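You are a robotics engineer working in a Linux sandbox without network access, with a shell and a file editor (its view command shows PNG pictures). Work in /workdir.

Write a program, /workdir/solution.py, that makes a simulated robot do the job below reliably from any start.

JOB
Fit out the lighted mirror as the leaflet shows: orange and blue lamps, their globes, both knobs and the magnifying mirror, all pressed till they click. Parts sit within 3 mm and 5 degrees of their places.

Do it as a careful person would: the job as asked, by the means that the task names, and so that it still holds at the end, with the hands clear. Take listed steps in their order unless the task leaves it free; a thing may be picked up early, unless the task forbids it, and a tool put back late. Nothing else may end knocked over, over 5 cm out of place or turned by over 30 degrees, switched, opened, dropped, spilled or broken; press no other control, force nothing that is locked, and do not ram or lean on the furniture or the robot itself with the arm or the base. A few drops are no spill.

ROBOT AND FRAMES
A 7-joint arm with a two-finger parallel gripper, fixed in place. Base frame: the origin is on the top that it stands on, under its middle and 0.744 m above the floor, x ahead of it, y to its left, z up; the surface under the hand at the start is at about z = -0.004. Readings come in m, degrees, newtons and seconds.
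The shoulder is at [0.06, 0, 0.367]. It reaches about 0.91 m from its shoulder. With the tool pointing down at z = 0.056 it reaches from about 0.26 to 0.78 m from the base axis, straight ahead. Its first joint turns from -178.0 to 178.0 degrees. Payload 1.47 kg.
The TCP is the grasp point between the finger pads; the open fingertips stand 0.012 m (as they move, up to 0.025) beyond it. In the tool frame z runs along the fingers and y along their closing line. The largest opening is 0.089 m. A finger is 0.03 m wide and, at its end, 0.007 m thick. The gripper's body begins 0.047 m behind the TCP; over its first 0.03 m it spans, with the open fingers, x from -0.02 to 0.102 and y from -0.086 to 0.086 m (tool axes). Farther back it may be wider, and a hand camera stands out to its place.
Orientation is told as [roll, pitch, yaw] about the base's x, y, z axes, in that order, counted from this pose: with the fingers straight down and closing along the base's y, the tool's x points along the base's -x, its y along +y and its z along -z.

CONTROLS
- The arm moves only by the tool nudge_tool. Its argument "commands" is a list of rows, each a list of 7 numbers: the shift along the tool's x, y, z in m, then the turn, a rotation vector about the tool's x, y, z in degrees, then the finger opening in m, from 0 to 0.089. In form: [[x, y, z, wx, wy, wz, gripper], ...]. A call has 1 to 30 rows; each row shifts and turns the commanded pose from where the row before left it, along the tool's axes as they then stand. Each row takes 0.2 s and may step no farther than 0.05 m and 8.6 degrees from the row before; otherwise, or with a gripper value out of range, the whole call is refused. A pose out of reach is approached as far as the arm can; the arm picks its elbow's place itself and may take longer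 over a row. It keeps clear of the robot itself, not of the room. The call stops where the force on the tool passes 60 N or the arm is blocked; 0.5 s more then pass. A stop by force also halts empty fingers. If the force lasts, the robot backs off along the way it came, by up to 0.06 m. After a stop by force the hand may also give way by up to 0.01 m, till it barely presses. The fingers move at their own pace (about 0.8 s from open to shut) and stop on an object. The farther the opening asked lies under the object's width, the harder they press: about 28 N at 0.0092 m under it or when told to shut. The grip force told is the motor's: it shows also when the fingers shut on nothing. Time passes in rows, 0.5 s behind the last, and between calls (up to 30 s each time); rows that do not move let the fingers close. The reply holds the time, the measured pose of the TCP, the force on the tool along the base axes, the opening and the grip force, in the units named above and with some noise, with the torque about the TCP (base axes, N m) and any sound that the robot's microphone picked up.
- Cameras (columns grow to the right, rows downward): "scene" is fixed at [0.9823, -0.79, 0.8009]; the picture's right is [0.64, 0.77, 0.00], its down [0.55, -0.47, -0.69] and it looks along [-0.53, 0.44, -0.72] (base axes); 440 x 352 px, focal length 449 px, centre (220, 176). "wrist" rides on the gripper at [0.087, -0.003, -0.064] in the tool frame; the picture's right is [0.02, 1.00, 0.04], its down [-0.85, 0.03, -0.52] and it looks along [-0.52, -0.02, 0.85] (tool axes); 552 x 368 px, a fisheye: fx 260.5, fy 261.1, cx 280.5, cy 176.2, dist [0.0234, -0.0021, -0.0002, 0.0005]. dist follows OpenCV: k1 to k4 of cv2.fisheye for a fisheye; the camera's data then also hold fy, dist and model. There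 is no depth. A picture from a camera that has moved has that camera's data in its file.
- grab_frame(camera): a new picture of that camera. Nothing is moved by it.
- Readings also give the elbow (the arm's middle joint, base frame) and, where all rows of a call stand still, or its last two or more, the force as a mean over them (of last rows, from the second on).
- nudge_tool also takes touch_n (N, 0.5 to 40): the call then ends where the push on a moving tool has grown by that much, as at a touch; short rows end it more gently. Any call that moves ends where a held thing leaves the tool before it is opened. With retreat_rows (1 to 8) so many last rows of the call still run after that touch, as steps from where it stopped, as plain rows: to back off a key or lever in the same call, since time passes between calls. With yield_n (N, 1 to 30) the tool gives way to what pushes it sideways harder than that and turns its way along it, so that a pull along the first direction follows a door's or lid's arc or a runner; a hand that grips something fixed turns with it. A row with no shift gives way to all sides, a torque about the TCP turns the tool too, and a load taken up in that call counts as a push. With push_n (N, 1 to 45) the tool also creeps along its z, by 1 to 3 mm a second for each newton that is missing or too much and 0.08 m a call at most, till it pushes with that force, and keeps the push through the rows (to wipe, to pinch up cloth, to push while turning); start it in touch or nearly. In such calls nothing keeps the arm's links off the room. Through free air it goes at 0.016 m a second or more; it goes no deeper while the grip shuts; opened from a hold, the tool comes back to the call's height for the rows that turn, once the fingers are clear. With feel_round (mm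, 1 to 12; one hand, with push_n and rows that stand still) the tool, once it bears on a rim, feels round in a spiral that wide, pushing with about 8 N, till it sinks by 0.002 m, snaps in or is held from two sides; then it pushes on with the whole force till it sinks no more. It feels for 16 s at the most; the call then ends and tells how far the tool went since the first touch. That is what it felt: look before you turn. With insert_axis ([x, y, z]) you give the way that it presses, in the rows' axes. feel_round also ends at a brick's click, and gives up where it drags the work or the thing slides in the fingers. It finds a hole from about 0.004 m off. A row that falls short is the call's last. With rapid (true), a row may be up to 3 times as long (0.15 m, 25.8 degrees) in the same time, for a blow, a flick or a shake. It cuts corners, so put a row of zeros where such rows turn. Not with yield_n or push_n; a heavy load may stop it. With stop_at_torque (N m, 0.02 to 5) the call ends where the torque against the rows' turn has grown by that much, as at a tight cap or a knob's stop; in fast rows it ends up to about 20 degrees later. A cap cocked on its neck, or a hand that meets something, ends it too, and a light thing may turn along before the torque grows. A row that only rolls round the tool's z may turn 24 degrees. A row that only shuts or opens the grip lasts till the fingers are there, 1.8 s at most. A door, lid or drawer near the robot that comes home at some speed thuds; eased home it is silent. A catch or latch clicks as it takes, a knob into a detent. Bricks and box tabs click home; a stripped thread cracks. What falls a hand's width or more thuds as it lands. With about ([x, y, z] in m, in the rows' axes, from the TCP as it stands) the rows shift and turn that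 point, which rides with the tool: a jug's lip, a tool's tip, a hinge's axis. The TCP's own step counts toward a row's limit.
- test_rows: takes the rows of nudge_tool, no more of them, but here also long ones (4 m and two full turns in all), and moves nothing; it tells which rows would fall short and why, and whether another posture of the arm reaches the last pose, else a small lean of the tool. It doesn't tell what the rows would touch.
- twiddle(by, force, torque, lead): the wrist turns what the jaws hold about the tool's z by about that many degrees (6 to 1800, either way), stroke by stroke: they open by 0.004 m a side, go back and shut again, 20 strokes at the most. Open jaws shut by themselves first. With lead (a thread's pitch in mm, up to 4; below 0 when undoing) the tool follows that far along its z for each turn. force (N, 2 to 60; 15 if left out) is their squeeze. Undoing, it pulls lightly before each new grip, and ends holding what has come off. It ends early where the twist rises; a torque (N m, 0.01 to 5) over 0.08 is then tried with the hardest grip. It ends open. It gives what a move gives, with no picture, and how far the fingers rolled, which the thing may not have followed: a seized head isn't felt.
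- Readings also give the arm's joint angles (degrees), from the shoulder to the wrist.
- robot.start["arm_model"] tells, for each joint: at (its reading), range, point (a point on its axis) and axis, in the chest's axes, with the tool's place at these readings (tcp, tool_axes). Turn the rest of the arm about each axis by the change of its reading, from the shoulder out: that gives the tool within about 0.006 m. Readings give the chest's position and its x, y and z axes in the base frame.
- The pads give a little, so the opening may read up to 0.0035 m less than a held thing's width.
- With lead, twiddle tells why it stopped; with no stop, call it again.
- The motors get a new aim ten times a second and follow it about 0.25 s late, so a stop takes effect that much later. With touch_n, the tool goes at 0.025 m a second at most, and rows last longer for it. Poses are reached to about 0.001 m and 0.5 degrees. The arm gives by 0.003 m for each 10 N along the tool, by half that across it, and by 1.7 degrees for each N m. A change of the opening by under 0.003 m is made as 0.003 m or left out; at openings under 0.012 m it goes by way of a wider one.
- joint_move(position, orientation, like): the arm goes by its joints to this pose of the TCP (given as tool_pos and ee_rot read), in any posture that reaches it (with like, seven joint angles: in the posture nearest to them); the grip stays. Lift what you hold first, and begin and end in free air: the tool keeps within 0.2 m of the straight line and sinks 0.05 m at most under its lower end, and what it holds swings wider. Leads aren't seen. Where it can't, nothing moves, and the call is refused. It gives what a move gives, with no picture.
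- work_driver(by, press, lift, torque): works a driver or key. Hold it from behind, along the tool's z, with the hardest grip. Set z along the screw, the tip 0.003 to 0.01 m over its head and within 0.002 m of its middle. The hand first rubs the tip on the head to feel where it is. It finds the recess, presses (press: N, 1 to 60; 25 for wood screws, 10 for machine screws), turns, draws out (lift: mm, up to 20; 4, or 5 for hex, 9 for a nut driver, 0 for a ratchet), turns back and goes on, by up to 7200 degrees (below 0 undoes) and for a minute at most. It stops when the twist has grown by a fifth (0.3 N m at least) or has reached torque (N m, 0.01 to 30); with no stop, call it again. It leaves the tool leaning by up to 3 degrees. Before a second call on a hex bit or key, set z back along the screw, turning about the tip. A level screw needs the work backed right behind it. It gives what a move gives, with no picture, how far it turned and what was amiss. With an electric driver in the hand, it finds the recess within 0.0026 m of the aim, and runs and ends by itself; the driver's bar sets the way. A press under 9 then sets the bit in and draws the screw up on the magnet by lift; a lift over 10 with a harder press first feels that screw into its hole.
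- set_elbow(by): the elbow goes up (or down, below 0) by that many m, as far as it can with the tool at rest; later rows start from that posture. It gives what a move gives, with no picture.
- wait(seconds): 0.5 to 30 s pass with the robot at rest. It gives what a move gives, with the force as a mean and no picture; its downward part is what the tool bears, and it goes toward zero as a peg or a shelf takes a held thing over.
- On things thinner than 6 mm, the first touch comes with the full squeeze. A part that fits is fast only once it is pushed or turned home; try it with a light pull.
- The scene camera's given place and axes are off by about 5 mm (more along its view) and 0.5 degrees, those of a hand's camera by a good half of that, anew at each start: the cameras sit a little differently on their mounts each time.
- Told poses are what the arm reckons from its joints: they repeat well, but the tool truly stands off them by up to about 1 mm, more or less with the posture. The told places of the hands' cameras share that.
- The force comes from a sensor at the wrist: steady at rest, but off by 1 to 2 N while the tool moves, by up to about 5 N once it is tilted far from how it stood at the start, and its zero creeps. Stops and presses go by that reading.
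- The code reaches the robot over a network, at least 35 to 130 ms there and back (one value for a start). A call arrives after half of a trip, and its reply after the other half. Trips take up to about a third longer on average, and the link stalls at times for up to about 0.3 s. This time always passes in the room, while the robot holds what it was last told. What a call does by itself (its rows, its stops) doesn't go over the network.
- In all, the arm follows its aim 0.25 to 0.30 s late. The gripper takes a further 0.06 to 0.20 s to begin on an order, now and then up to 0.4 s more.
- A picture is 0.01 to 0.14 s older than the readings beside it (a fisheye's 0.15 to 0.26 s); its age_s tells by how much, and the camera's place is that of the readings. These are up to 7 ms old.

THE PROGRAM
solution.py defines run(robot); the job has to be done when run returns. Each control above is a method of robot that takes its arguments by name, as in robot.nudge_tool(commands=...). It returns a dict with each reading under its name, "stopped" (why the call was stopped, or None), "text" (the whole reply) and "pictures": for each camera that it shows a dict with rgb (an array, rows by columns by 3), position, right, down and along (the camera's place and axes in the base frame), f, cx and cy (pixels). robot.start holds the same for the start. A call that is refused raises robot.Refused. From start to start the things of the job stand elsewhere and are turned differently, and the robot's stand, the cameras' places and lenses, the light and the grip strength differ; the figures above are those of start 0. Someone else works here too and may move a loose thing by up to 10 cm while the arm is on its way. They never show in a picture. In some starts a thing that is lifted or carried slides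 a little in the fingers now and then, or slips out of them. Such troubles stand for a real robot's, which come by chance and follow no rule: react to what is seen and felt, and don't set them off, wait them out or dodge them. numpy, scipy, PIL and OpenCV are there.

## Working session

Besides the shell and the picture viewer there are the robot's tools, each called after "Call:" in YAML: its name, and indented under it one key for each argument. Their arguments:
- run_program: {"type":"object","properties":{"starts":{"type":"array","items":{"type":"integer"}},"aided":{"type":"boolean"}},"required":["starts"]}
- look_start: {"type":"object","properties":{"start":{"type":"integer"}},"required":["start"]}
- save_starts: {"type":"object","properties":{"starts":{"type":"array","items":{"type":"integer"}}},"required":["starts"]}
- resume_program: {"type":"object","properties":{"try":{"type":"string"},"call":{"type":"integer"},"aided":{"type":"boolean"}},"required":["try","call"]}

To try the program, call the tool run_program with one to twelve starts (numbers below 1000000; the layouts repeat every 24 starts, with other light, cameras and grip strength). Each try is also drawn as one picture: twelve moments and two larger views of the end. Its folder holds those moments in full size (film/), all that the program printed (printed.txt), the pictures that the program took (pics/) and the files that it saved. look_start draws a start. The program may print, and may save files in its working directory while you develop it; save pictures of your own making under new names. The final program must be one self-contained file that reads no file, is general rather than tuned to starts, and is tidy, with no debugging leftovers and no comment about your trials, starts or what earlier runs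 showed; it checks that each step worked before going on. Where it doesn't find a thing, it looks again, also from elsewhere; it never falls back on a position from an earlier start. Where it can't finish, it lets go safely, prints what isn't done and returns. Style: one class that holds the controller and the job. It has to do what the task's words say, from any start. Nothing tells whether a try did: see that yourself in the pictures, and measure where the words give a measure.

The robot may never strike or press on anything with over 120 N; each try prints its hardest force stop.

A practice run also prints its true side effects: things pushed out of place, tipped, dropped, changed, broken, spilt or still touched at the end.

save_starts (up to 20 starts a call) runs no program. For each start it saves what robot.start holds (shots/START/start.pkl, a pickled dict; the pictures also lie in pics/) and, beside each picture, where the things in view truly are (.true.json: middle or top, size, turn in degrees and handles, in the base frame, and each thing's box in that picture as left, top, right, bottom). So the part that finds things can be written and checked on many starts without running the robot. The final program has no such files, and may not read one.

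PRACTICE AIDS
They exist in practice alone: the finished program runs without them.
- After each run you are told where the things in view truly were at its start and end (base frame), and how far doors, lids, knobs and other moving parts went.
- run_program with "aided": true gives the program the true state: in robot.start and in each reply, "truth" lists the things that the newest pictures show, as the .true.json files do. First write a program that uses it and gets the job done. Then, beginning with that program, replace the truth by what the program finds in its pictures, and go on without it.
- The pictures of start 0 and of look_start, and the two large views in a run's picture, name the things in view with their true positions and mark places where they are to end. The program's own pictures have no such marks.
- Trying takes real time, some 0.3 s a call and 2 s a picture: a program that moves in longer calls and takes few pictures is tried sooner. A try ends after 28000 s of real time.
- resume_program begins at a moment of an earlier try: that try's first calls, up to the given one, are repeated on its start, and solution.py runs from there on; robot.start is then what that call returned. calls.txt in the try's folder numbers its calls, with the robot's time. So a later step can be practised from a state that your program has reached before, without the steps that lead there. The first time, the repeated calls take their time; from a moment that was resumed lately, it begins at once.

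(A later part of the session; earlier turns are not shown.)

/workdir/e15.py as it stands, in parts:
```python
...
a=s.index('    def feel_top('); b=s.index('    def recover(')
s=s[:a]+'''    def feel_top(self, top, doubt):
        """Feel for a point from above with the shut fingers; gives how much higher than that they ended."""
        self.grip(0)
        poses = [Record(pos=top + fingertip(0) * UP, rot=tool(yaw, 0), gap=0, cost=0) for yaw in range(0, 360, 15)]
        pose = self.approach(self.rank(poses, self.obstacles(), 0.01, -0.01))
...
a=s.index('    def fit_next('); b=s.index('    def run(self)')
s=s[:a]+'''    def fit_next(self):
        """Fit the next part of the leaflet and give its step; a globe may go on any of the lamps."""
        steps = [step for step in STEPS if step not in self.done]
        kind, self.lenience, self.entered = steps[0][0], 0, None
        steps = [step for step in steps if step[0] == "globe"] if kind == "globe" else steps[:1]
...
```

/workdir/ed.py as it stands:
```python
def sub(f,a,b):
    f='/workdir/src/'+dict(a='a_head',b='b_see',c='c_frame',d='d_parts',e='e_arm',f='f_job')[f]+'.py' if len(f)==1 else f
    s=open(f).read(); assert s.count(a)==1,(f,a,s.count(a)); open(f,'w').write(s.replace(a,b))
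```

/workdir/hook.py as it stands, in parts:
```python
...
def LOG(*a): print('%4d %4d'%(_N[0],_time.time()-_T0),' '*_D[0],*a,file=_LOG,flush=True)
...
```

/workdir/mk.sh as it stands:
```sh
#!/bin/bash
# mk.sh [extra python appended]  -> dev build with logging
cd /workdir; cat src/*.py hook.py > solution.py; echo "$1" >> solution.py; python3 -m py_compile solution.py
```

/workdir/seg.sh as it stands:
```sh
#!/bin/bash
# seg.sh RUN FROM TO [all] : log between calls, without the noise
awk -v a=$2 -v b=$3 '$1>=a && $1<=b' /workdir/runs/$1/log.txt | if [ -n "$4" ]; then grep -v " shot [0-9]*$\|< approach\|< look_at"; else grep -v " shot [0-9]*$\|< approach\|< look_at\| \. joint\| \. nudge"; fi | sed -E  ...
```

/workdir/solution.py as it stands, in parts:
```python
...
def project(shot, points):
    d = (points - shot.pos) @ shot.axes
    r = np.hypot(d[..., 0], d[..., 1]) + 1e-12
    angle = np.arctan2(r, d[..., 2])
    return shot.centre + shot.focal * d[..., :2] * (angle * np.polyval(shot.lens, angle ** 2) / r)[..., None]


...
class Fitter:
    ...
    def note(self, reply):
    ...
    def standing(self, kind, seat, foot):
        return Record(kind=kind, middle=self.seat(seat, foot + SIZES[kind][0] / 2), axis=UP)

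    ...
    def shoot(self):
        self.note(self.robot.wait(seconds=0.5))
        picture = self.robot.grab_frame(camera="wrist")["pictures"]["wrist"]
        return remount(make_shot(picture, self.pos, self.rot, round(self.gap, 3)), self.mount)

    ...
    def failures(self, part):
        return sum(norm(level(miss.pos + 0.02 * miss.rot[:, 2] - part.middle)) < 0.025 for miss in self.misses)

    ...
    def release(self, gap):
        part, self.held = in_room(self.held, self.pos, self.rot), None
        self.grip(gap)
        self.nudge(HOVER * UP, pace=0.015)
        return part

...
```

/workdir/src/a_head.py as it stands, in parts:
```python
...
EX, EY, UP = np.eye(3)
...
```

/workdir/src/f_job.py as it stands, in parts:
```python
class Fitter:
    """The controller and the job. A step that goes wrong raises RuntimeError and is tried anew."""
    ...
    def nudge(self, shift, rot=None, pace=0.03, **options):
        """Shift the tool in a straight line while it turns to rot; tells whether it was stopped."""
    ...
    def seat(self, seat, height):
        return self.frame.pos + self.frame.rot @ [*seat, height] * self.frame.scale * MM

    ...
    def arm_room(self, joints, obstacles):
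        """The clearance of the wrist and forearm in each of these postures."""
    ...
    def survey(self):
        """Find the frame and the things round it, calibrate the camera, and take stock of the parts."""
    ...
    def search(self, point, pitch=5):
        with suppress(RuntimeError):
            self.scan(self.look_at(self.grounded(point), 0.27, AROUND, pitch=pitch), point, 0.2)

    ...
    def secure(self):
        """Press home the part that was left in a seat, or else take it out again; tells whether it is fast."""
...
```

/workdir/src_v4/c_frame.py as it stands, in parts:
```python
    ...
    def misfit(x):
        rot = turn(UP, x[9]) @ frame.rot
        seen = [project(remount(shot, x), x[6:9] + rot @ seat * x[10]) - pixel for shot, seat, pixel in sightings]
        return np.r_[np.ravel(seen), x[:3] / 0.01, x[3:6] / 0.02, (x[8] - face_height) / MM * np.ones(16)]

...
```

```bash
cd /workdir && cat > e16.py <<'EOF'
from ed import sub
sub('c','''                      loss="soft_l1", f_scale=0.5, x_scale="jac").x
''','''                      loss="soft_l1", f_scale=0.5, x_scale="jac").x
    if len(sightings) < 16 or np.median(abs(misfit(x))) > 0.6:
        raise RuntimeError("the views of the mirror frame don't agree")
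''')
sub('f','''        try:
            self.survey()
''','''        try:
            with suppress(RuntimeError):
                self.survey()
            if not self.mat:
                self.survey()
''')
EOF
python3 e16.py && cat > x6.py <<'EOF'
_si=Fitter.set_in; _R=np.random.default_rng(); _PLAN={*_R.choice(8,2,False),*(8+_R.choice(8,3,False)),*(16+_R.choice(3,2,False))}
def _set_in(self,step):
    r=_si(self,step); n=len(self.done)
    if n in _PLAN:
        _PLAN.discard(n); up=_R.choice([0,0,.004,.012]); LOG('INJECT leave',up); print('leave',n,self.held.kind,_N[0],up)
        if up and not self.clicked: self.nudge(up*UP)
        self.robot.nudge_tool(commands=[[0]*6+[self.gap+.009]]); self.opening=self.gap+.009; self.held=None; self.lost_at=self.pos; self.nudge(np.zeros(3)); raise RuntimeError('injected')
    return r
Fitter.set_in=_set_in
EOF
./mk.sh "$(cat x6.py)"
```

```text
(no output)
```

Call:
run_program:
  starts: [36,25,26,27,28,30]
  aided: true

```text
start 36: the program ran to its end; ended at 2537 s after 1583 calls; force stops 0; side effects: none; picture: runs/036_start36/film.png
truly, at the start (base frame, m): mirror frame middle [0.389, -0.436, 0.02], turned 79.0 degrees; warm lamp middle [0.533, -0.136, 0.009], turned 16.0 degrees; lamp globe middle [0.506, -0.674, 0.023], turned -122.0 degrees; cool lamp middle [0.392, -0.1, 0.009], turned 100.0 degrees; lamp globe middle [0.421, -0.636, 0.023], turned -5.0 degrees; warm lamp middle [0.26, -0.115, 0.009], turned 119.0 degrees; lamp globe middle [0.276, -0.586, 0.023], turned 133.0 degrees; cool lamp middle [0.521, -0.07, 0.006], turned 65.0 degrees; lamp globe middle [0.229, -0.398, 0.023], turned -88.0 degrees; cool lamp middle [0.309, -0.007, 0.001], turned 59.0 degrees; lamp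 globe middle [0.312, -0.734, 0.023], turned 136.0 degrees; warm lamp middle [0.348, -0.113, 0.009], turned 70.0 degrees; lamp globe middle [0.354, -0.646, 0.023], turned -165.0 degrees; cool lamp middle [0.26, -0.019, 0.001], turned 103.0 degrees; lamp globe middle [0.142, -0.754, 0.011], turned -35.0 degrees; warm lamp middle [0.486, -0.153, 0.009], turned 128.0 degrees
truly, at the end (base frame, m): mirror frame middle [0.389, -0.436, 0.02], turned 78.0 degrees; lamp globe middle [0.411, -0.551, 0.05], turned -113.0 degrees; cool lamp middle [0.29, -0.453, 0.045], turned -110.0 degrees; lamp globe middle [0.343, -0.537, 0.05], turned -7.0 degrees; warm lamp middle [0.454, -0.339, 0.045], turned 123.0 degrees; lamp globe middle [0.276, -0.523, 0.05], turned 112.0 degrees; cool lamp middle [0.305, -0.382, 0.045], turned 12.0 degrees; lamp globe middle [0.29, -0.453, 0.05], turned -99.0 degrees; cool lamp middle [0.387, -0.325, 0.045], turned 56.0 degrees; lamp globe middle [0.305, -0.382, 0.05], turned 142.0 degrees; warm lamp middle [0.319, -0.311, 0.045], turned 59.0 degrees; lamp globe middle [0.319, -0.311, 0.05], turned -135.0 degrees; lamp globe middle [0.387, -0.325, 0.05], turned 54.0 degrees; lamp globe middle [0.454, -0.339, 0.05], turned 77.0 degrees; dimmer knob middle [0.463, -0.537, 0.035], turned 39.0 degrees; tone knob middle [0.476, -0.474, 0.035], turned -103.0 degrees
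leave 2 orange lamp 384 0.004
Trouble with the orange lamp: injected.
leave 3 orange lamp 459 0.0
Trouble with the orange lamp: injected.
leave 8 globe 805 0.012
Trouble with the globe: injected.
leave 11 globe 1076 0.012
Trouble with the globe: injected.
leave 13 globe 1248 0.004
Trouble with the globe: injected.
leave 17 black knob 1500 0.004
Trouble with the black knob: injected.
leave 18 magnifier 1556 0.0
Trouble with the magnifier: injected.
All parts are fitted.
calls 1581 secs 3456

start 25: the program ran to its end; ended at 2017 s after 1317 calls; force stops 0; side effects: none; picture: runs/036_start25/film.png
truly, at the start (base frame, m): mirror frame middle [0.509, -0.262, 0.024], turned 92.0 degrees; warm lamp middle [0.456, 0.036, 0.012], turned -125.0 degrees; lamp globe middle [0.645, -0.584, 0.027], turned -131.0 degrees; cool lamp middle [0.496, -0.041, 0.012], turned 95.0 degrees; lamp globe middle [0.638, -0.486, 0.027], turned -45.0 degrees; warm lamp middle [0.456, -0.089, 0.012], turned 173.0 degrees; lamp globe middle [0.373, -0.468, 0.027], turned 61.0 degrees; cool lamp middle [0.514, 0.12, 0.004], turned -3.0 degrees; lamp globe middle [0.42, -0.585, 0.027], turned -129.0 degrees; cool lamp middle [0.631, -0.008, 0.012], turned 128.0 degrees; lamp globe middle [0.351, -0.63, 0.019], turned -140.0 degrees; warm lamp middle [0.345, -0.08, 0.012], turned 83.0 degrees; lamp globe middle [0.352, -0.221, 0.027], turned 117.0 degrees; cool lamp middle [0.559, 0.065, 0.012], turned 36.0 degrees; lamp globe middle [0.35, -0.372, 0.027], turned 3.0 degrees; warm lamp middle [0.563, 0.023, 0.012], turned 42.0 degrees
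truly, at the end (base frame, m): mirror frame middle [0.507, -0.261, 0.024], turned 92.0 degrees; warm lamp middle [0.547, -0.151, 0.049], turned 87.0 degrees; lamp globe middle [0.556, -0.369, 0.055], turned -23.0 degrees; cool lamp middle [0.414, -0.302, 0.049], turned -56.0 degrees; lamp globe middle [0.487, -0.371, 0.055], turned -66.0 degrees; warm lamp middle [0.417, -0.374, 0.049], turned 33.0 degrees; lamp globe middle [0.417, -0.374, 0.055], turned 67.0 degrees; cool lamp middle [0.478, -0.154, 0.049], turned 121.0 degrees; lamp globe middle [0.414, -0.302, 0.055], turned -120.0 degrees; warm lamp middle [0.408, -0.156, 0.049], turned -12.0 degrees; lamp globe middle [0.408, -0.156, 0.055], turned 128.0 degrees; cool lamp middle [0.487, -0.371, 0.049], turned -108.0 degrees; lamp globe middle [0.478, -0.154, 0.055], turned 33.0 degrees; warm lamp middle [0.556, -0.369, 0.049], turned 43.0 degrees; lamp globe middle [0.547, -0.151, 0.055], turned -113.0 degrees; dimmer knob middle [0.604, -0.342, 0.039], turned -141.0 degrees
leave 2 orange lamp 358 0.012
Trouble with the orange lamp: injected.
leave 7 blue lamp 594 0.0
Trouble with the blue lamp: injected.
leave 9 globe 707 0.0
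Trouble with the globe: injected.
leave 12 globe 888 0.0
Trouble with the globe: injected.
leave 14 globe 1044 0.0
Trouble with the globe: injected.
leave 16 red knob 1188 0.0
Trouble with the red knob: injected.
leave 18 magnifier 1289 0.004
Trouble with the magnifier: injected.
All parts are fitted.
calls 1316 secs 2655

start 26: the program ran to its end; ended at 2254 s after 1437 calls; force stops 0; side effects: none; picture: runs/036_start26/film.png
truly, at the start (base frame, m): mirror frame middle [0.466, -0.336, 0.019], turned 91.0 degrees; warm lamp middle [0.359, 0.064, -0.001], turned 85.0 degrees; lamp globe middle [0.539, -0.677, 0.021], turned -106.0 degrees; cool lamp middle [0.433, -0.073, 0.007], turned -152.0 degrees; lamp globe middle [0.539, -0.513, 0.021], turned 144.0 degrees; warm lamp middle [0.61, 0.017, -0.001], turned -3.0 degrees; lamp globe middle [0.302, -0.554, 0.021], turned 158.0 degrees; cool lamp middle [0.442, -0.015, 0.007], turned 167.0 degrees; lamp globe middle [0.479, -0.549, 0.021], turned -114.0 degrees; cool lamp middle [0.366, -0.034, 0.007], turned 153.0 degrees; lamp globe middle [0.371, -0.645, 0.021], turned -80.0 degrees; warm lamp middle [0.552, -0.066, 0.007], turned 142.0 degrees; lamp globe middle [0.288, -0.477, 0.021], turned -98.0 degrees; cool lamp middle [0.435, -0.164, 0.007], turned 133.0 degrees; lamp globe middle [0.282, -0.389, 0.021], turned -48.0 degrees; warm lamp middle [0.489, -0.08, 0.007], turned -138.0 degrees
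truly, at the end (base frame, m): mirror frame middle [0.466, -0.337, 0.019], turned 91.0 degrees; warm lamp middle [0.509, -0.228, 0.043], turned 2.0 degrees; lamp globe middle [0.512, -0.445, 0.049], turned -98.0 degrees; cool lamp middle [0.372, -0.302, 0.043], turned -10.0 degrees; lamp globe middle [0.443, -0.446, 0.049], turned 112.0 degrees; warm lamp middle [0.512, -0.445, 0.043], turned 109.0 degrees; lamp globe middle [0.374, -0.447, 0.049], turned -157.0 degrees; cool lamp middle [0.44, -0.229, 0.043], turned 67.0 degrees; lamp globe middle [0.373, -0.375, 0.049], turned 166.0 degrees; cool lamp middle [0.443, -0.446, 0.043], turned 92.0 degrees; lamp globe middle [0.372, -0.302, 0.049], turned -126.0 degrees; warm lamp middle [0.372, -0.23, 0.043], turned -108.0 degrees; lamp globe middle [0.372, -0.23, 0.049], turned -67.0 degrees; lamp globe middle [0.44, -0.229, 0.049], turned -17.0 degrees; warm lamp middle [0.374, -0.447, 0.043], turned 15.0 degrees; lamp globe middle [0.509, -0.228, 0.049], turned 155.0 degrees
leave 2 orange lamp 354 0.012
Trouble with the orange lamp: injected.
leave 6 blue lamp 542 0.0
Trouble with the blue lamp: injected.
leave 8 globe 651 0.004
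Trouble with the globe: injected.
leave 11 globe 954 0.0
Trouble with the globe: injected.
leave 12 globe 1051 0.0
Trouble with the globe: injected.
leave 17 black knob 1357 0.0
Trouble with the black knob: injected.
leave 18 magnifier 1415 0.0
Trouble with the magnifier: injected.
All parts are fitted.
calls 1437 secs 3118

start 27: the program ran to its end; ended at 2093 s after 1324 calls; force stops 1, the hardest at 60 N; side effects: none; picture: runs/036_start27/film.png
truly, at the start (base frame, m): mirror frame middle [0.471, -0.354, 0.018], turned 95.0 degrees; warm lamp middle [0.292, -0.152, 0.007], turned -176.0 degrees; lamp globe middle [0.394, -0.658, 0.021], turned 104.0 degrees; cool lamp middle [0.539, 0.095, -0.001], turned -28.0 degrees; lamp globe middle [0.578, -0.657, 0.021], turned 36.0 degrees; warm lamp middle [0.447, -0.174, 0.007], turned 174.0 degrees; lamp globe middle [0.413, -0.598, 0.021], turned 81.0 degrees; cool lamp middle [0.56, 0.001, 0.005], turned 107.0 degrees; lamp globe middle [0.582, -0.523, 0.021], turned 137.0 degrees; cool lamp middle [0.449, 0.034, -0.001], turned 129.0 degrees; lamp globe middle [0.37, -0.565, 0.021], turned -62.0 degrees; warm lamp middle [0.467, -0.053, 0.007], turned 81.0 degrees; lamp globe middle [0.304, -0.381, 0.021], turned 59.0 degrees; cool lamp middle [0.532, -0.123, 0.007], turned 97.0 degrees; lamp globe middle [0.346, -0.641, 0.021], turned -92.0 degrees; warm lamp middle [0.39, 0.012, -0.001], turned -177.0 degrees
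truly, at the end (base frame, m): mirror frame middle [0.472, -0.355, 0.018], turned 95.0 degrees; warm lamp middle [0.37, -0.256, 0.043], turned -14.0 degrees; lamp globe middle [0.525, -0.459, 0.049], turned 67.0 degrees; cool lamp middle [0.438, -0.25, 0.043], turned 145.0 degrees; lamp globe middle [0.457, -0.465, 0.049], turned 83.0 degrees; warm lamp middle [0.388, -0.471, 0.043], turned 35.0 degrees; lamp globe middle [0.388, -0.471, 0.049], turned 97.0 degrees; cool lamp middle [0.376, -0.327, 0.043], turned 9.0 degrees; lamp globe middle [0.382, -0.399, 0.049], turned 129.0 degrees; cool lamp middle [0.457, -0.465, 0.043], turned 126.0 degrees; lamp globe middle [0.376, -0.327, 0.049], turned -37.0 degrees; warm lamp middle [0.525, -0.459, 0.043], turned 64.0 degrees; lamp globe middle [0.37, -0.256, 0.049], turned 84.0 degrees; cool lamp middle [0.382, -0.399, 0.043], turned -99.0 degrees; lamp globe middle [0.438, -0.25, 0.049], turned -54.0 degrees; warm lamp middle [0.507, -0.244, 0.043], turned 74.0 degrees
leave 4 blue lamp 440 0.012
Trouble with the blue lamp: injected.
leave 7 blue lamp 622 0.0
Trouble with the blue lamp: injected.
leave 11 globe 835 0.012
Trouble with the globe: injected.
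leave 12 globe 935 0.0
Trouble with the globe: injected.
leave 13 globe 990 0.0
Trouble with the globe: injected.
leave 17 black knob 1235 0.0
Trouble with the black knob: injected.
leave 18 magnifier 1294 0.0
Trouble with the magnifier: injected.
All parts are fitted.
calls 1324 secs 2738

start 28: the program ran to its end; ended at 2040 s after 1348 calls; force stops 0; side effects: none; picture: runs/036_start28/film.png
truly, at the start (base frame, m): mirror frame middle [0.481, -0.314, 0.023], turned 85.0 degrees; warm lamp middle [0.387, 0.078, 0.004], turned -37.0 degrees; lamp globe middle [0.572, -0.587, 0.025], turned -64.0 degrees; cool lamp middle [0.34, -0.023, 0.011], turned 58.0 degrees; lamp globe middle [0.547, -0.525, 0.025], turned -67.0 degrees; warm lamp middle [0.424, 0.013, 0.011], turned -144.0 degrees; lamp globe middle [0.307, -0.441, 0.025], turned -40.0 degrees; cool lamp middle [0.473, 0.063, 0.004], turned 36.0 degrees; lamp globe middle [0.51, -0.617, 0.025], turned 74.0 degrees; cool lamp middle [0.505, 0.005, 0.011], turned 163.0 degrees; lamp globe middle [0.395, -0.591, 0.025], turned -5.0 degrees; warm lamp middle [0.417, -0.041, 0.011], turned 155.0 degrees; lamp globe middle [0.422, -0.491, 0.025], turned 56.0 degrees; cool lamp middle [0.569, -0.035, 0.011], turned 80.0 degrees; lamp globe middle [0.241, -0.566, 0.018], turned 86.0 degrees; warm lamp middle [0.385, 0.013, 0.011], turned 62.0 degrees
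truly, at the end (base frame, m): mirror frame middle [0.481, -0.314, 0.023], turned 85.0 degrees; warm lamp middle [0.534, -0.212, 0.047], turned -109.0 degrees; lamp globe middle [0.515, -0.425, 0.053], turned -55.0 degrees; cool lamp middle [0.447, -0.419, 0.047], turned -132.0 degrees; lamp globe middle [0.447, -0.419, 0.053], turned -68.0 degrees; lamp globe middle [0.379, -0.413, 0.053], turned -40.0 degrees; lamp globe middle [0.385, -0.342, 0.053], turned 54.0 degrees; cool lamp middle [0.392, -0.271, 0.047], turned 10.0 degrees; lamp globe middle [0.392, -0.271, 0.053], turned 7.0 degrees; warm lamp middle [0.379, -0.413, 0.047], turned -132.0 degrees; cool lamp middle [0.385, -0.342, 0.047], turned -16.0 degrees; warm lamp middle [0.515, -0.425, 0.047], turned 108.0 degrees; lamp globe middle [0.534, -0.212, 0.053], turned 119.0 degrees; dimmer knob middle [0.564, -0.405, 0.038], turned -96.0 degrees; tone knob middle [0.57, -0.342, 0.038], turned 143.0 degrees; magnifying mirror middle [0.581, -0.265, 0.04], turned -86.0 degrees
leave 4 blue lamp 430 0.012
Trouble with the blue lamp: injected.
leave 7 blue lamp 568 0.012
Trouble with the blue lamp: injected.
leave 11 globe 837 0.0
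Trouble with the globe: injected.
leave 14 globe 1069 0.0
Trouble with the globe: injected.
leave 15 globe 1160 0.0
Trouble with the globe: injected.
leave 16 red knob 1213 0.012
Trouble with the red knob: injected.
leave 17 black knob 1276 0.0
Trouble with the black knob: injected.
All parts are fitted.
calls 1345 secs 2692

start 30: the program ran to its end; ended at 2301 s after 1495 calls; force stops 0; side effects: none; picture: runs/036_start30/film.png
truly, at the start (base frame, m): mirror frame middle [0.49, -0.304, 0.018], turned 106.0 degrees; warm lamp middle [0.613, 0.086, -0.001], turned -44.0 degrees; lamp globe middle [0.627, -0.585, 0.021], turned -122.0 degrees; cool lamp middle [0.377, -0.052, 0.007], turned 139.0 degrees; lamp globe middle [0.558, -0.488, 0.021], turned 48.0 degrees; warm lamp middle [0.571, -0.004, 0.007], turned 130.0 degrees; lamp globe middle [0.564, -0.564, 0.021], turned -4.0 degrees; cool lamp middle [0.617, -0.012, 0.007], turned -142.0 degrees; lamp globe middle [0.402, -0.64, 0.021], turned -169.0 degrees; cool lamp middle [0.422, -0.107, 0.007], turned 178.0 degrees; lamp globe middle [0.466, -0.59, 0.021], turned 130.0 degrees; warm lamp middle [0.417, 0.103, -0.001], turned 69.0 degrees; lamp globe middle [0.47, -0.525, 0.021], turned -64.0 degrees; cool lamp middle [0.409, 0.028, -0.001], turned 48.0 degrees; lamp globe middle [0.281, -0.59, 0.013], turned 46.0 degrees; warm lamp middle [0.362, -0.132, 0.007], turned 166.0 degrees
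truly, at the end (base frame, m): mirror frame middle [0.491, -0.305, 0.018], turned 106.0 degrees; warm lamp middle [0.563, -0.397, 0.043], turned 64.0 degrees; lamp globe middle [0.563, -0.397, 0.049], turned -127.0 degrees; cool lamp middle [0.391, -0.295, 0.043], turned -14.0 degrees; lamp globe middle [0.497, -0.416, 0.049], turned -4.0 degrees; warm lamp middle [0.371, -0.225, 0.043], turned -23.0 degrees; lamp globe middle [0.43, -0.435, 0.049], turned -27.0 degrees; cool lamp middle [0.497, -0.416, 0.043], turned 87.0 degrees; lamp globe middle [0.411, -0.365, 0.049], turned 155.0 degrees; cool lamp middle [0.411, -0.365, 0.043], turned 49.0 degrees; lamp globe middle [0.391, -0.295, 0.049], turned 136.0 degrees; warm lamp middle [0.505, -0.188, 0.043], turned 72.0 degrees; lamp globe middle [0.371, -0.225, 0.049], turned -59.0 degrees; cool lamp middle [0.438, -0.207, 0.043], turned 65.0 degrees; lamp globe middle [0.438, -0.207, 0.049], turned 93.0 degrees; warm lamp middle [0.43, -0.435, 0.043], turned 33.0 degrees
leave 1 orange lamp 325 0.012
Trouble with the orange lamp: injected.
leave 4 blue lamp 477 0.012
Trouble with the blue lamp: injected.
leave 10 globe 889 0.0
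Trouble with the globe: injected.
leave 11 globe 1005 0.012
Trouble with the globe: injected.
leave 12 globe 1096 0.0
Trouble with the globe: injected.
leave 16 red knob 1355 0.012
Trouble with the red knob: injected.
leave 17 black knob 1414 0.0
Trouble with the black knob: injected.
All parts are fitted.
calls 1493 secs 3184
```

```bash
cd /workdir; ls -d runs/*start11 runs/*start35 runs/*start59 2>/dev/null; for d in runs/036_*; do echo $d snaps $(grep -c -i "snap\|click" $d/log.txt) secureT $(grep -c "< secure True" $d/log.txt) secureF $(grep -c "< secure False" $d/log.txt) laydown $(grep -c "> lay_down" $d/log.txt); done; grep -n "60 N\|passed\|force on" runs/036_start27/log.txt | cut -c1-220 | head
```

```text
runs/036_start25 snaps 19 secureT 19 secureF 2 laydown 1
runs/036_start26 snaps 19 secureT 19 secureF 3 laydown 1
runs/036_start27 snaps 19 secureT 19 secureF 2 laydown 1
runs/036_start28 snaps 19 secureT 19 secureF 2 laydown 0
runs/036_start30 snaps 19 secureT 19 secureF 3 laydown 2
runs/036_start36 snaps 19 secureT 19 secureF 3 laydown 3
1445: 866 1788     . nudge [ 432.4 -246.7   94.2] F [1.1 0.5 0.4] g0.0   STOP stops so far: 1, the hardest at 60 N stopped in row 2: the force on the tool passed its limit at 60 N (the readings are from after the stop); 
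1447: 867 1795     . joint [ 437.6 -249.4  114. ] F [ 0.3  0.7 -0.2] g0.0 [-32  19   0 132   0  27 -46]   stops so far: 1, the hardest at 60 N
1449: 868 1796    . nudge [ 437.6 -249.5  114. ] F [ 0.5  0.4 -0.4] g49.2    stops so far: 1, the hardest at 60 N
1451: 869 1798     . nudge [ 437.6 -249.8   69.4] F [0.3 0.4 0.2] g49.2    stops so far: 1, the hardest at 60 N
1452: 870 1799     . nudge [ 437.6 -249.6   64.4] F [0.7 0.4 0.2] g49.2    stops so far: 1, the hardest at 60 N
1453: 871 1801     . nudge [ 437.5 -249.6   64.3] F [0.5 0.3 0.3] g37.2    stops so far: 1, the hardest at 60 N
1454: 872 1803     . nudge [ 437.5 -249.5   75.9] F [ 0.3  0.7 -0.4] g37.2    stops so far: 1, the hardest at 60 N
1455: 873 1805     . nudge [ 437.4 -249.4  114.1] F [ 0.2  0.2 -0.2] g37.2    stops so far: 1, the hardest at 60 N
1467: 876 1811      . nudge [ 437.7 -249.4   77.2] F [0.7 0.5 0. ] g37.2    stops so far: 1, the hardest at 60 N
1468: 877 1814      . nudge [ 437.4 -249.1   68.9] F [ 0.6  0.2 -0.2] g37.2    stops so far: 1, the hardest at 60 N
```

```bash
cd /workdir && ./seg.sh 036_start27 850 868 all | grep -v "^[0-9]* [a-z]* *[a-z]*@" | cut -c1-110; echo; for d in runs/036_*; do python3 - $d <<'EOF'
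import re,sys
L=open(sys.argv[1]+'/log.txt').read().split('\n'); out=[]; on=False
for l in L:
    if '> press' in l: on=True; m=0
    elif on and '. nudge' in l:
        f=re.search(r'F \[([^\]]*)\]',l).group(1).split(); m=max(m,float(f[2]))
    elif on and 'secure' in l: on=False; out.append('%d%s'%(m,'' if 'True' in l else '!'))
print(sys.argv[1][5:],*out)
EOF
done
```

```text
850 > scan [shot844, shot847, shot850] [ 437.1 -249.1 125.1] 0.2
850 > check_frame
850 > look_at [ 471.5 -354.9 25. ] 0.28 []
850 > approach [pose[ 472.4 -357.9 221.4] yaw-180 pitch5 roll0 gap89 cost5.1 room20.0..173]
851 . joint [ 472.3 -357.2 221.1] F [ 0.3 -0.2 -0.2] g88.8 [-41 18 0 112 4 45 -44] 
853 fit fit_frame [0.1 0.1 0. ] 0.0deg s0.96
853 > secure
853 > feel_top [ 437.6 -249.6 69.7] 0.005
854 . nudge [ 472.3 -357.9 221.3] F [0.2 0.5 0. ] g0.0 
854 > approach [pose[ 437.6 -249.6 94. ] yaw-165 pitch0 roll0 gap0 cost0.4 room9.4..24]
855 . joint [ 437.6 -250.3 144.4] F [0.4 0.4 0.1] g0.0 [-36 14 2 132 -1 33 -47] 
856 . nudge [ 437.4 -249.1 98.2] F [0.4 0.2 0.1] g0.0 
857 . nudge [ 438.1 -249.8 94.3] F [0.2 0.4 0.5] g0.0 STOP
857 < feel_top 0.0002663
857 > press
858 . nudge [ 437. -250. 94.1] F [-0.1 -0.3 6.8] g0.0 
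859 . nudge [ 436.9 -250. 94.1] F [ 0. 1.1 13.8] g0.0 
860 . nudge [ 436.9 -249.9 94. ] F [-1.4 2.3 21.9] g0.0 
861 . nudge [ 436.8 -249.9 94. ] F [-0.8 2.5 28.5] g0.0 
862 . nudge [ 436.7 -249.8 93.9] F [-1.3 1.7 35.6] g0.0 
863 . nudge [ 436.6 -249.7 93.9] F [-0.7 1.2 42.1] g0.0 
864 . nudge [ 436.5 -249.6 93.8] F [-0.6 0.3 47.1] g0.0 
865 . nudge [ 436.6 -249.6 93.9] F [-0.8 1.9 54.2] g0.0 
866 . nudge [ 432.4 -246.7 94.2] F [1.1 0.5 0.4] g0.0 STOP stops so far: 1, the hardest at 60 N stopped in row
866 > approach [pose[ 437.6 -249.6 63.8] yaw-167 pitch0 roll0 gap49 cost0.0 room13.6..884]
867 . joint [ 437.6 -249.4 114. ] F [ 0.3 0.7 -0.2] g0.0 [-32 19 0 132 0 27 -46] stops so far: 1, the hardest 
868 . nudge [ 437.6 -249.5 114. ] F [ 0.5 0.4 -0.4] g49.2 stops so far: 1, the hardest at 60 N
868 > take [ 437.6 -249.6 63.8] arr globe@[ 0. 0. 15.2] ax[ 0 0 -100] s0.00 l0.00

036_start25 11 0 0 0 0 13 14 6 30 39 28 34 50! 35 25 50! 32 41 28 22 15
036_start26 0 0 0 0 11 4 13 0 50! 24 51! 23 22 21 48! 25 21 35 22 17 20 0
036_start27 14 12 8 9 10 17 13 11 0 0 12 54! 9 0 49! 12 11 15 21 11 35
036_start28 0 0 9 5 0 0 9 13 13 20 12 48! 11 20 16 48! 19 18 11 10 18
036_start30 35 28 26 23 34 32 22 25 0 28 49! 18 48! 15 51! 32 20 27 18 18 20 38
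036_start36 25 27 31 28 29 32 23 17 52! 15 30 17 19 52! 17 53! 17 18 23 0 0 14
```

```bash
cd /workdir; awk 'length>120{print FILENAME": "FNR": "length}' src/*.py; python3 -m pyflakes --version 2>&1 | head -1
```

```text
src/f_job.py: 157: 121
python3.13: No module named pyflakes
```

```bash
cd /workdir && cat > e17.py <<'EOF'
from ed import sub
sub('f','(54 - push[2]) / 2500','(51 - push[2]) / 2500')
sub('f','''        for pose, pose.joints, room in zip(poses, above, np.where(reached & also, self.arm_room(joints, obstacles), -1)):
            pose.room = min(pose.room, room)
''','''        for pose, posture, room in zip(poses, above, np.where(reached & also, self.arm_room(joints, obstacles), -1)):
            pose.joints, pose.room = posture, min(pose.room, room)
''')
EOF
python3 e17.py; cat src/*.py > /tmp/s.py; python3 - <<'EOF'
import ast,re,collections
s=open('/tmp/s.py').read(); t=ast.parse(s)
c=collections.Counter(re.findall(r'[A-Za-z_]\w*',s))
defs=[n.name for n in ast.walk(t) if isinstance(n,(ast.FunctionDef,ast.ClassDef))]+[x.id for n in t.body if isinstance(n,ast.Assign) for y in n.targets for x in ast.walk(y) if isinstance(x,ast.Name)]+[a.asname or a.name for n in t.body if isinstance(n,(ast.Import,ast.ImportFrom)) for a in n.names]
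print('unused',[d for d in defs if c[d]<2])
for f in ast.walk(t):
    if isinstance(f,ast.FunctionDef):
        st={x.id for x in ast.walk(f) if isinstance(x,ast.Name) and isinstance(x.ctx,ast.Store)}|{a.arg for a in f.args.args}
        ld={x.id for x in ast.walk(f) if isinstance(x,ast.Name) and isinstance(x.ctx,ast.Load)}
        if st-ld-{'_'}: print(f.name,st-ld-{'_'})
print([f.name for f in ast.walk(t) if isinstance(f,ast.FunctionDef) and not ast.get_docstring(f)])
print(len(s.split('\n')))
EOF
sed -n 240,252p src/f_job.py; tail -75 src/f_job.py
```

```text
unused ['__init__']
['unit', 'norm', 'turn', 'heading', 'within', 'project', 'edges_of', 'cylinder', 'run', 'misfit', 'pool', '__init__', 'note', 'grip', 'seat', 'standing', 'shell', 'grounded', 'shoot', 'search', 'failures', 'plan_grasps', 'release', 'run']
1198
                              and not any(overlap(part, new, self.frame.scale) for new in found)]
        explained = self.shell(self.fixtures() + found).query(self.cloud)[0] < 0.025
        self.cloud = self.cloud[~explained | (self.cloud[:, 2] > self.table + 0.06)]
        return found

    def wanted(self, kind):
        """The likeliest loose parts of a kind, at most as many as are still to be fitted."""
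        count = sum(step[0] == kind for step in STEPS if step not in self.done)
        return sorted((part for part in self.parts if part.kind == kind), key=lambda part: -part.score)[:count]

    def find_frame(self):
        """Look over the table from high up, place by place, till the frame shows; gives its position and axes."""
        self.nudge(max(0, 0.42 - self.pos[2]) * UP)
        if proud < -2 * MM:
            self.entered = None
            raise RuntimeError("the part isn't in its seat")
        if proud < 5 * MM:
            self.press()
        else:
            self.nudge(0.03 * UP)
        if self.clicked:
            return True
        part.middle[2] += proud
        pose = self.approach(self.plan_grasps(part, -MM - self.leeway))
        self.grip(pose.gap)
        return not self.take(pose.pos, pose.rot, pose.held) and proud < MM

    def fasten(self, steps):
        """Click the held part into one of these seats."""
        while steps and self.held:
            self.find_catch(steps)
            self.release(self.held.width + 9 * MM)
            if self.secure():
                return
            steps = [step for step in steps if step != self.entered]
        raise RuntimeError("the part doesn't click")

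    def recover(self, step):
        """After something went wrong: put down what the hand holds, or else see what lies under the hand."""
        for _ in range(3):
            with suppress(RuntimeError):
                self.nudge(max(0.01, self.frame.pos[2] + 0.1 - self.pos[2]) * UP, pace=0.015)
                if self.held:
                    self.lay_down(step)
                else:
                    self.search(self.pos)
                return

    def fit_next(self):
        """Fit the next part of the leaflet and give its step; a globe may go on any of the lamps."""
        steps = [step for step in STEPS if step not in self.done]
        kind, self.lenience, self.entered = steps[0][0], 0, None
        steps = [step for step in steps if step[0] == "globe"] if kind == "globe" else steps[:1]
        for attempt in range(16):
            self.leeway = attempt * MM
            try:
                self.check_frame()
                if self.entered and not self.held and self.secure():
                    return self.entered
                if self.held or self.pick(steps[0]):
                    self.fasten(steps)
                    return self.entered
                self.lay_down(steps[0])
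            except RuntimeError as trouble:
                print(f"Trouble with the {kind}: {trouble}.")
                self.recover(steps[0])
        raise RuntimeError(f"the {kind} couldn't be fitted")

    def run(self):
        try:
            with suppress(RuntimeError):
                self.survey()
            if not self.mat:
                self.survey()
            for _ in STEPS:
                self.done.append(self.fit_next())
            print("All parts are fitted.")
        except (RuntimeError, LookupError, self.robot.Refused) as trouble:
            print(f"Stopped: {trouble}. Not fitted: {', '.join(step[0] for step in STEPS if step not in self.done)}.")
        if self.held:
            with suppress(RuntimeError):
                self.lower(self.grounded(self.pos), None, 0.03)
                self.release(self.gap + 0.01)
        self.nudge(HOVER * UP)


def run(robot):
    Fitter(robot).run()
```

```bash
cd /workdir && cat > e18.py <<'EOF'
from ed import sub
def doc(f,head,text,ind=8): sub(f,head+'\n',head+'\n'+' '*ind+'"""'+text+'"""\n')
doc('f','    def note(self, reply):','Take in the readings of a reply.')
doc('f','    def seat(self, seat, height):',"A point given in mm in the frame's axes, in the base frame.")
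doc('f','    def standing(self, kind, seat, foot):','A part as it stands when it is home in its seat.')
doc('f','    def shoot(self):','A shot of the wrist camera, taken once the arm is at rest.')
doc('f','    def failures(self, part):','How many grasps of a part have failed where it lies now.')
doc('f','    def release(self, gap):','Let go of the held part and rise off it; gives where it was left.')
doc('b','def project(shot, points):','The pixels at which points show through the fisheye lens.',4)
EOF
python3 e18.py && cat src/*.py > solution.py && python3 -m py_compile solution.py && awk 'length>120' solution.py | wc -l && cp solution.py clean_v1.py
```

```text
0
```

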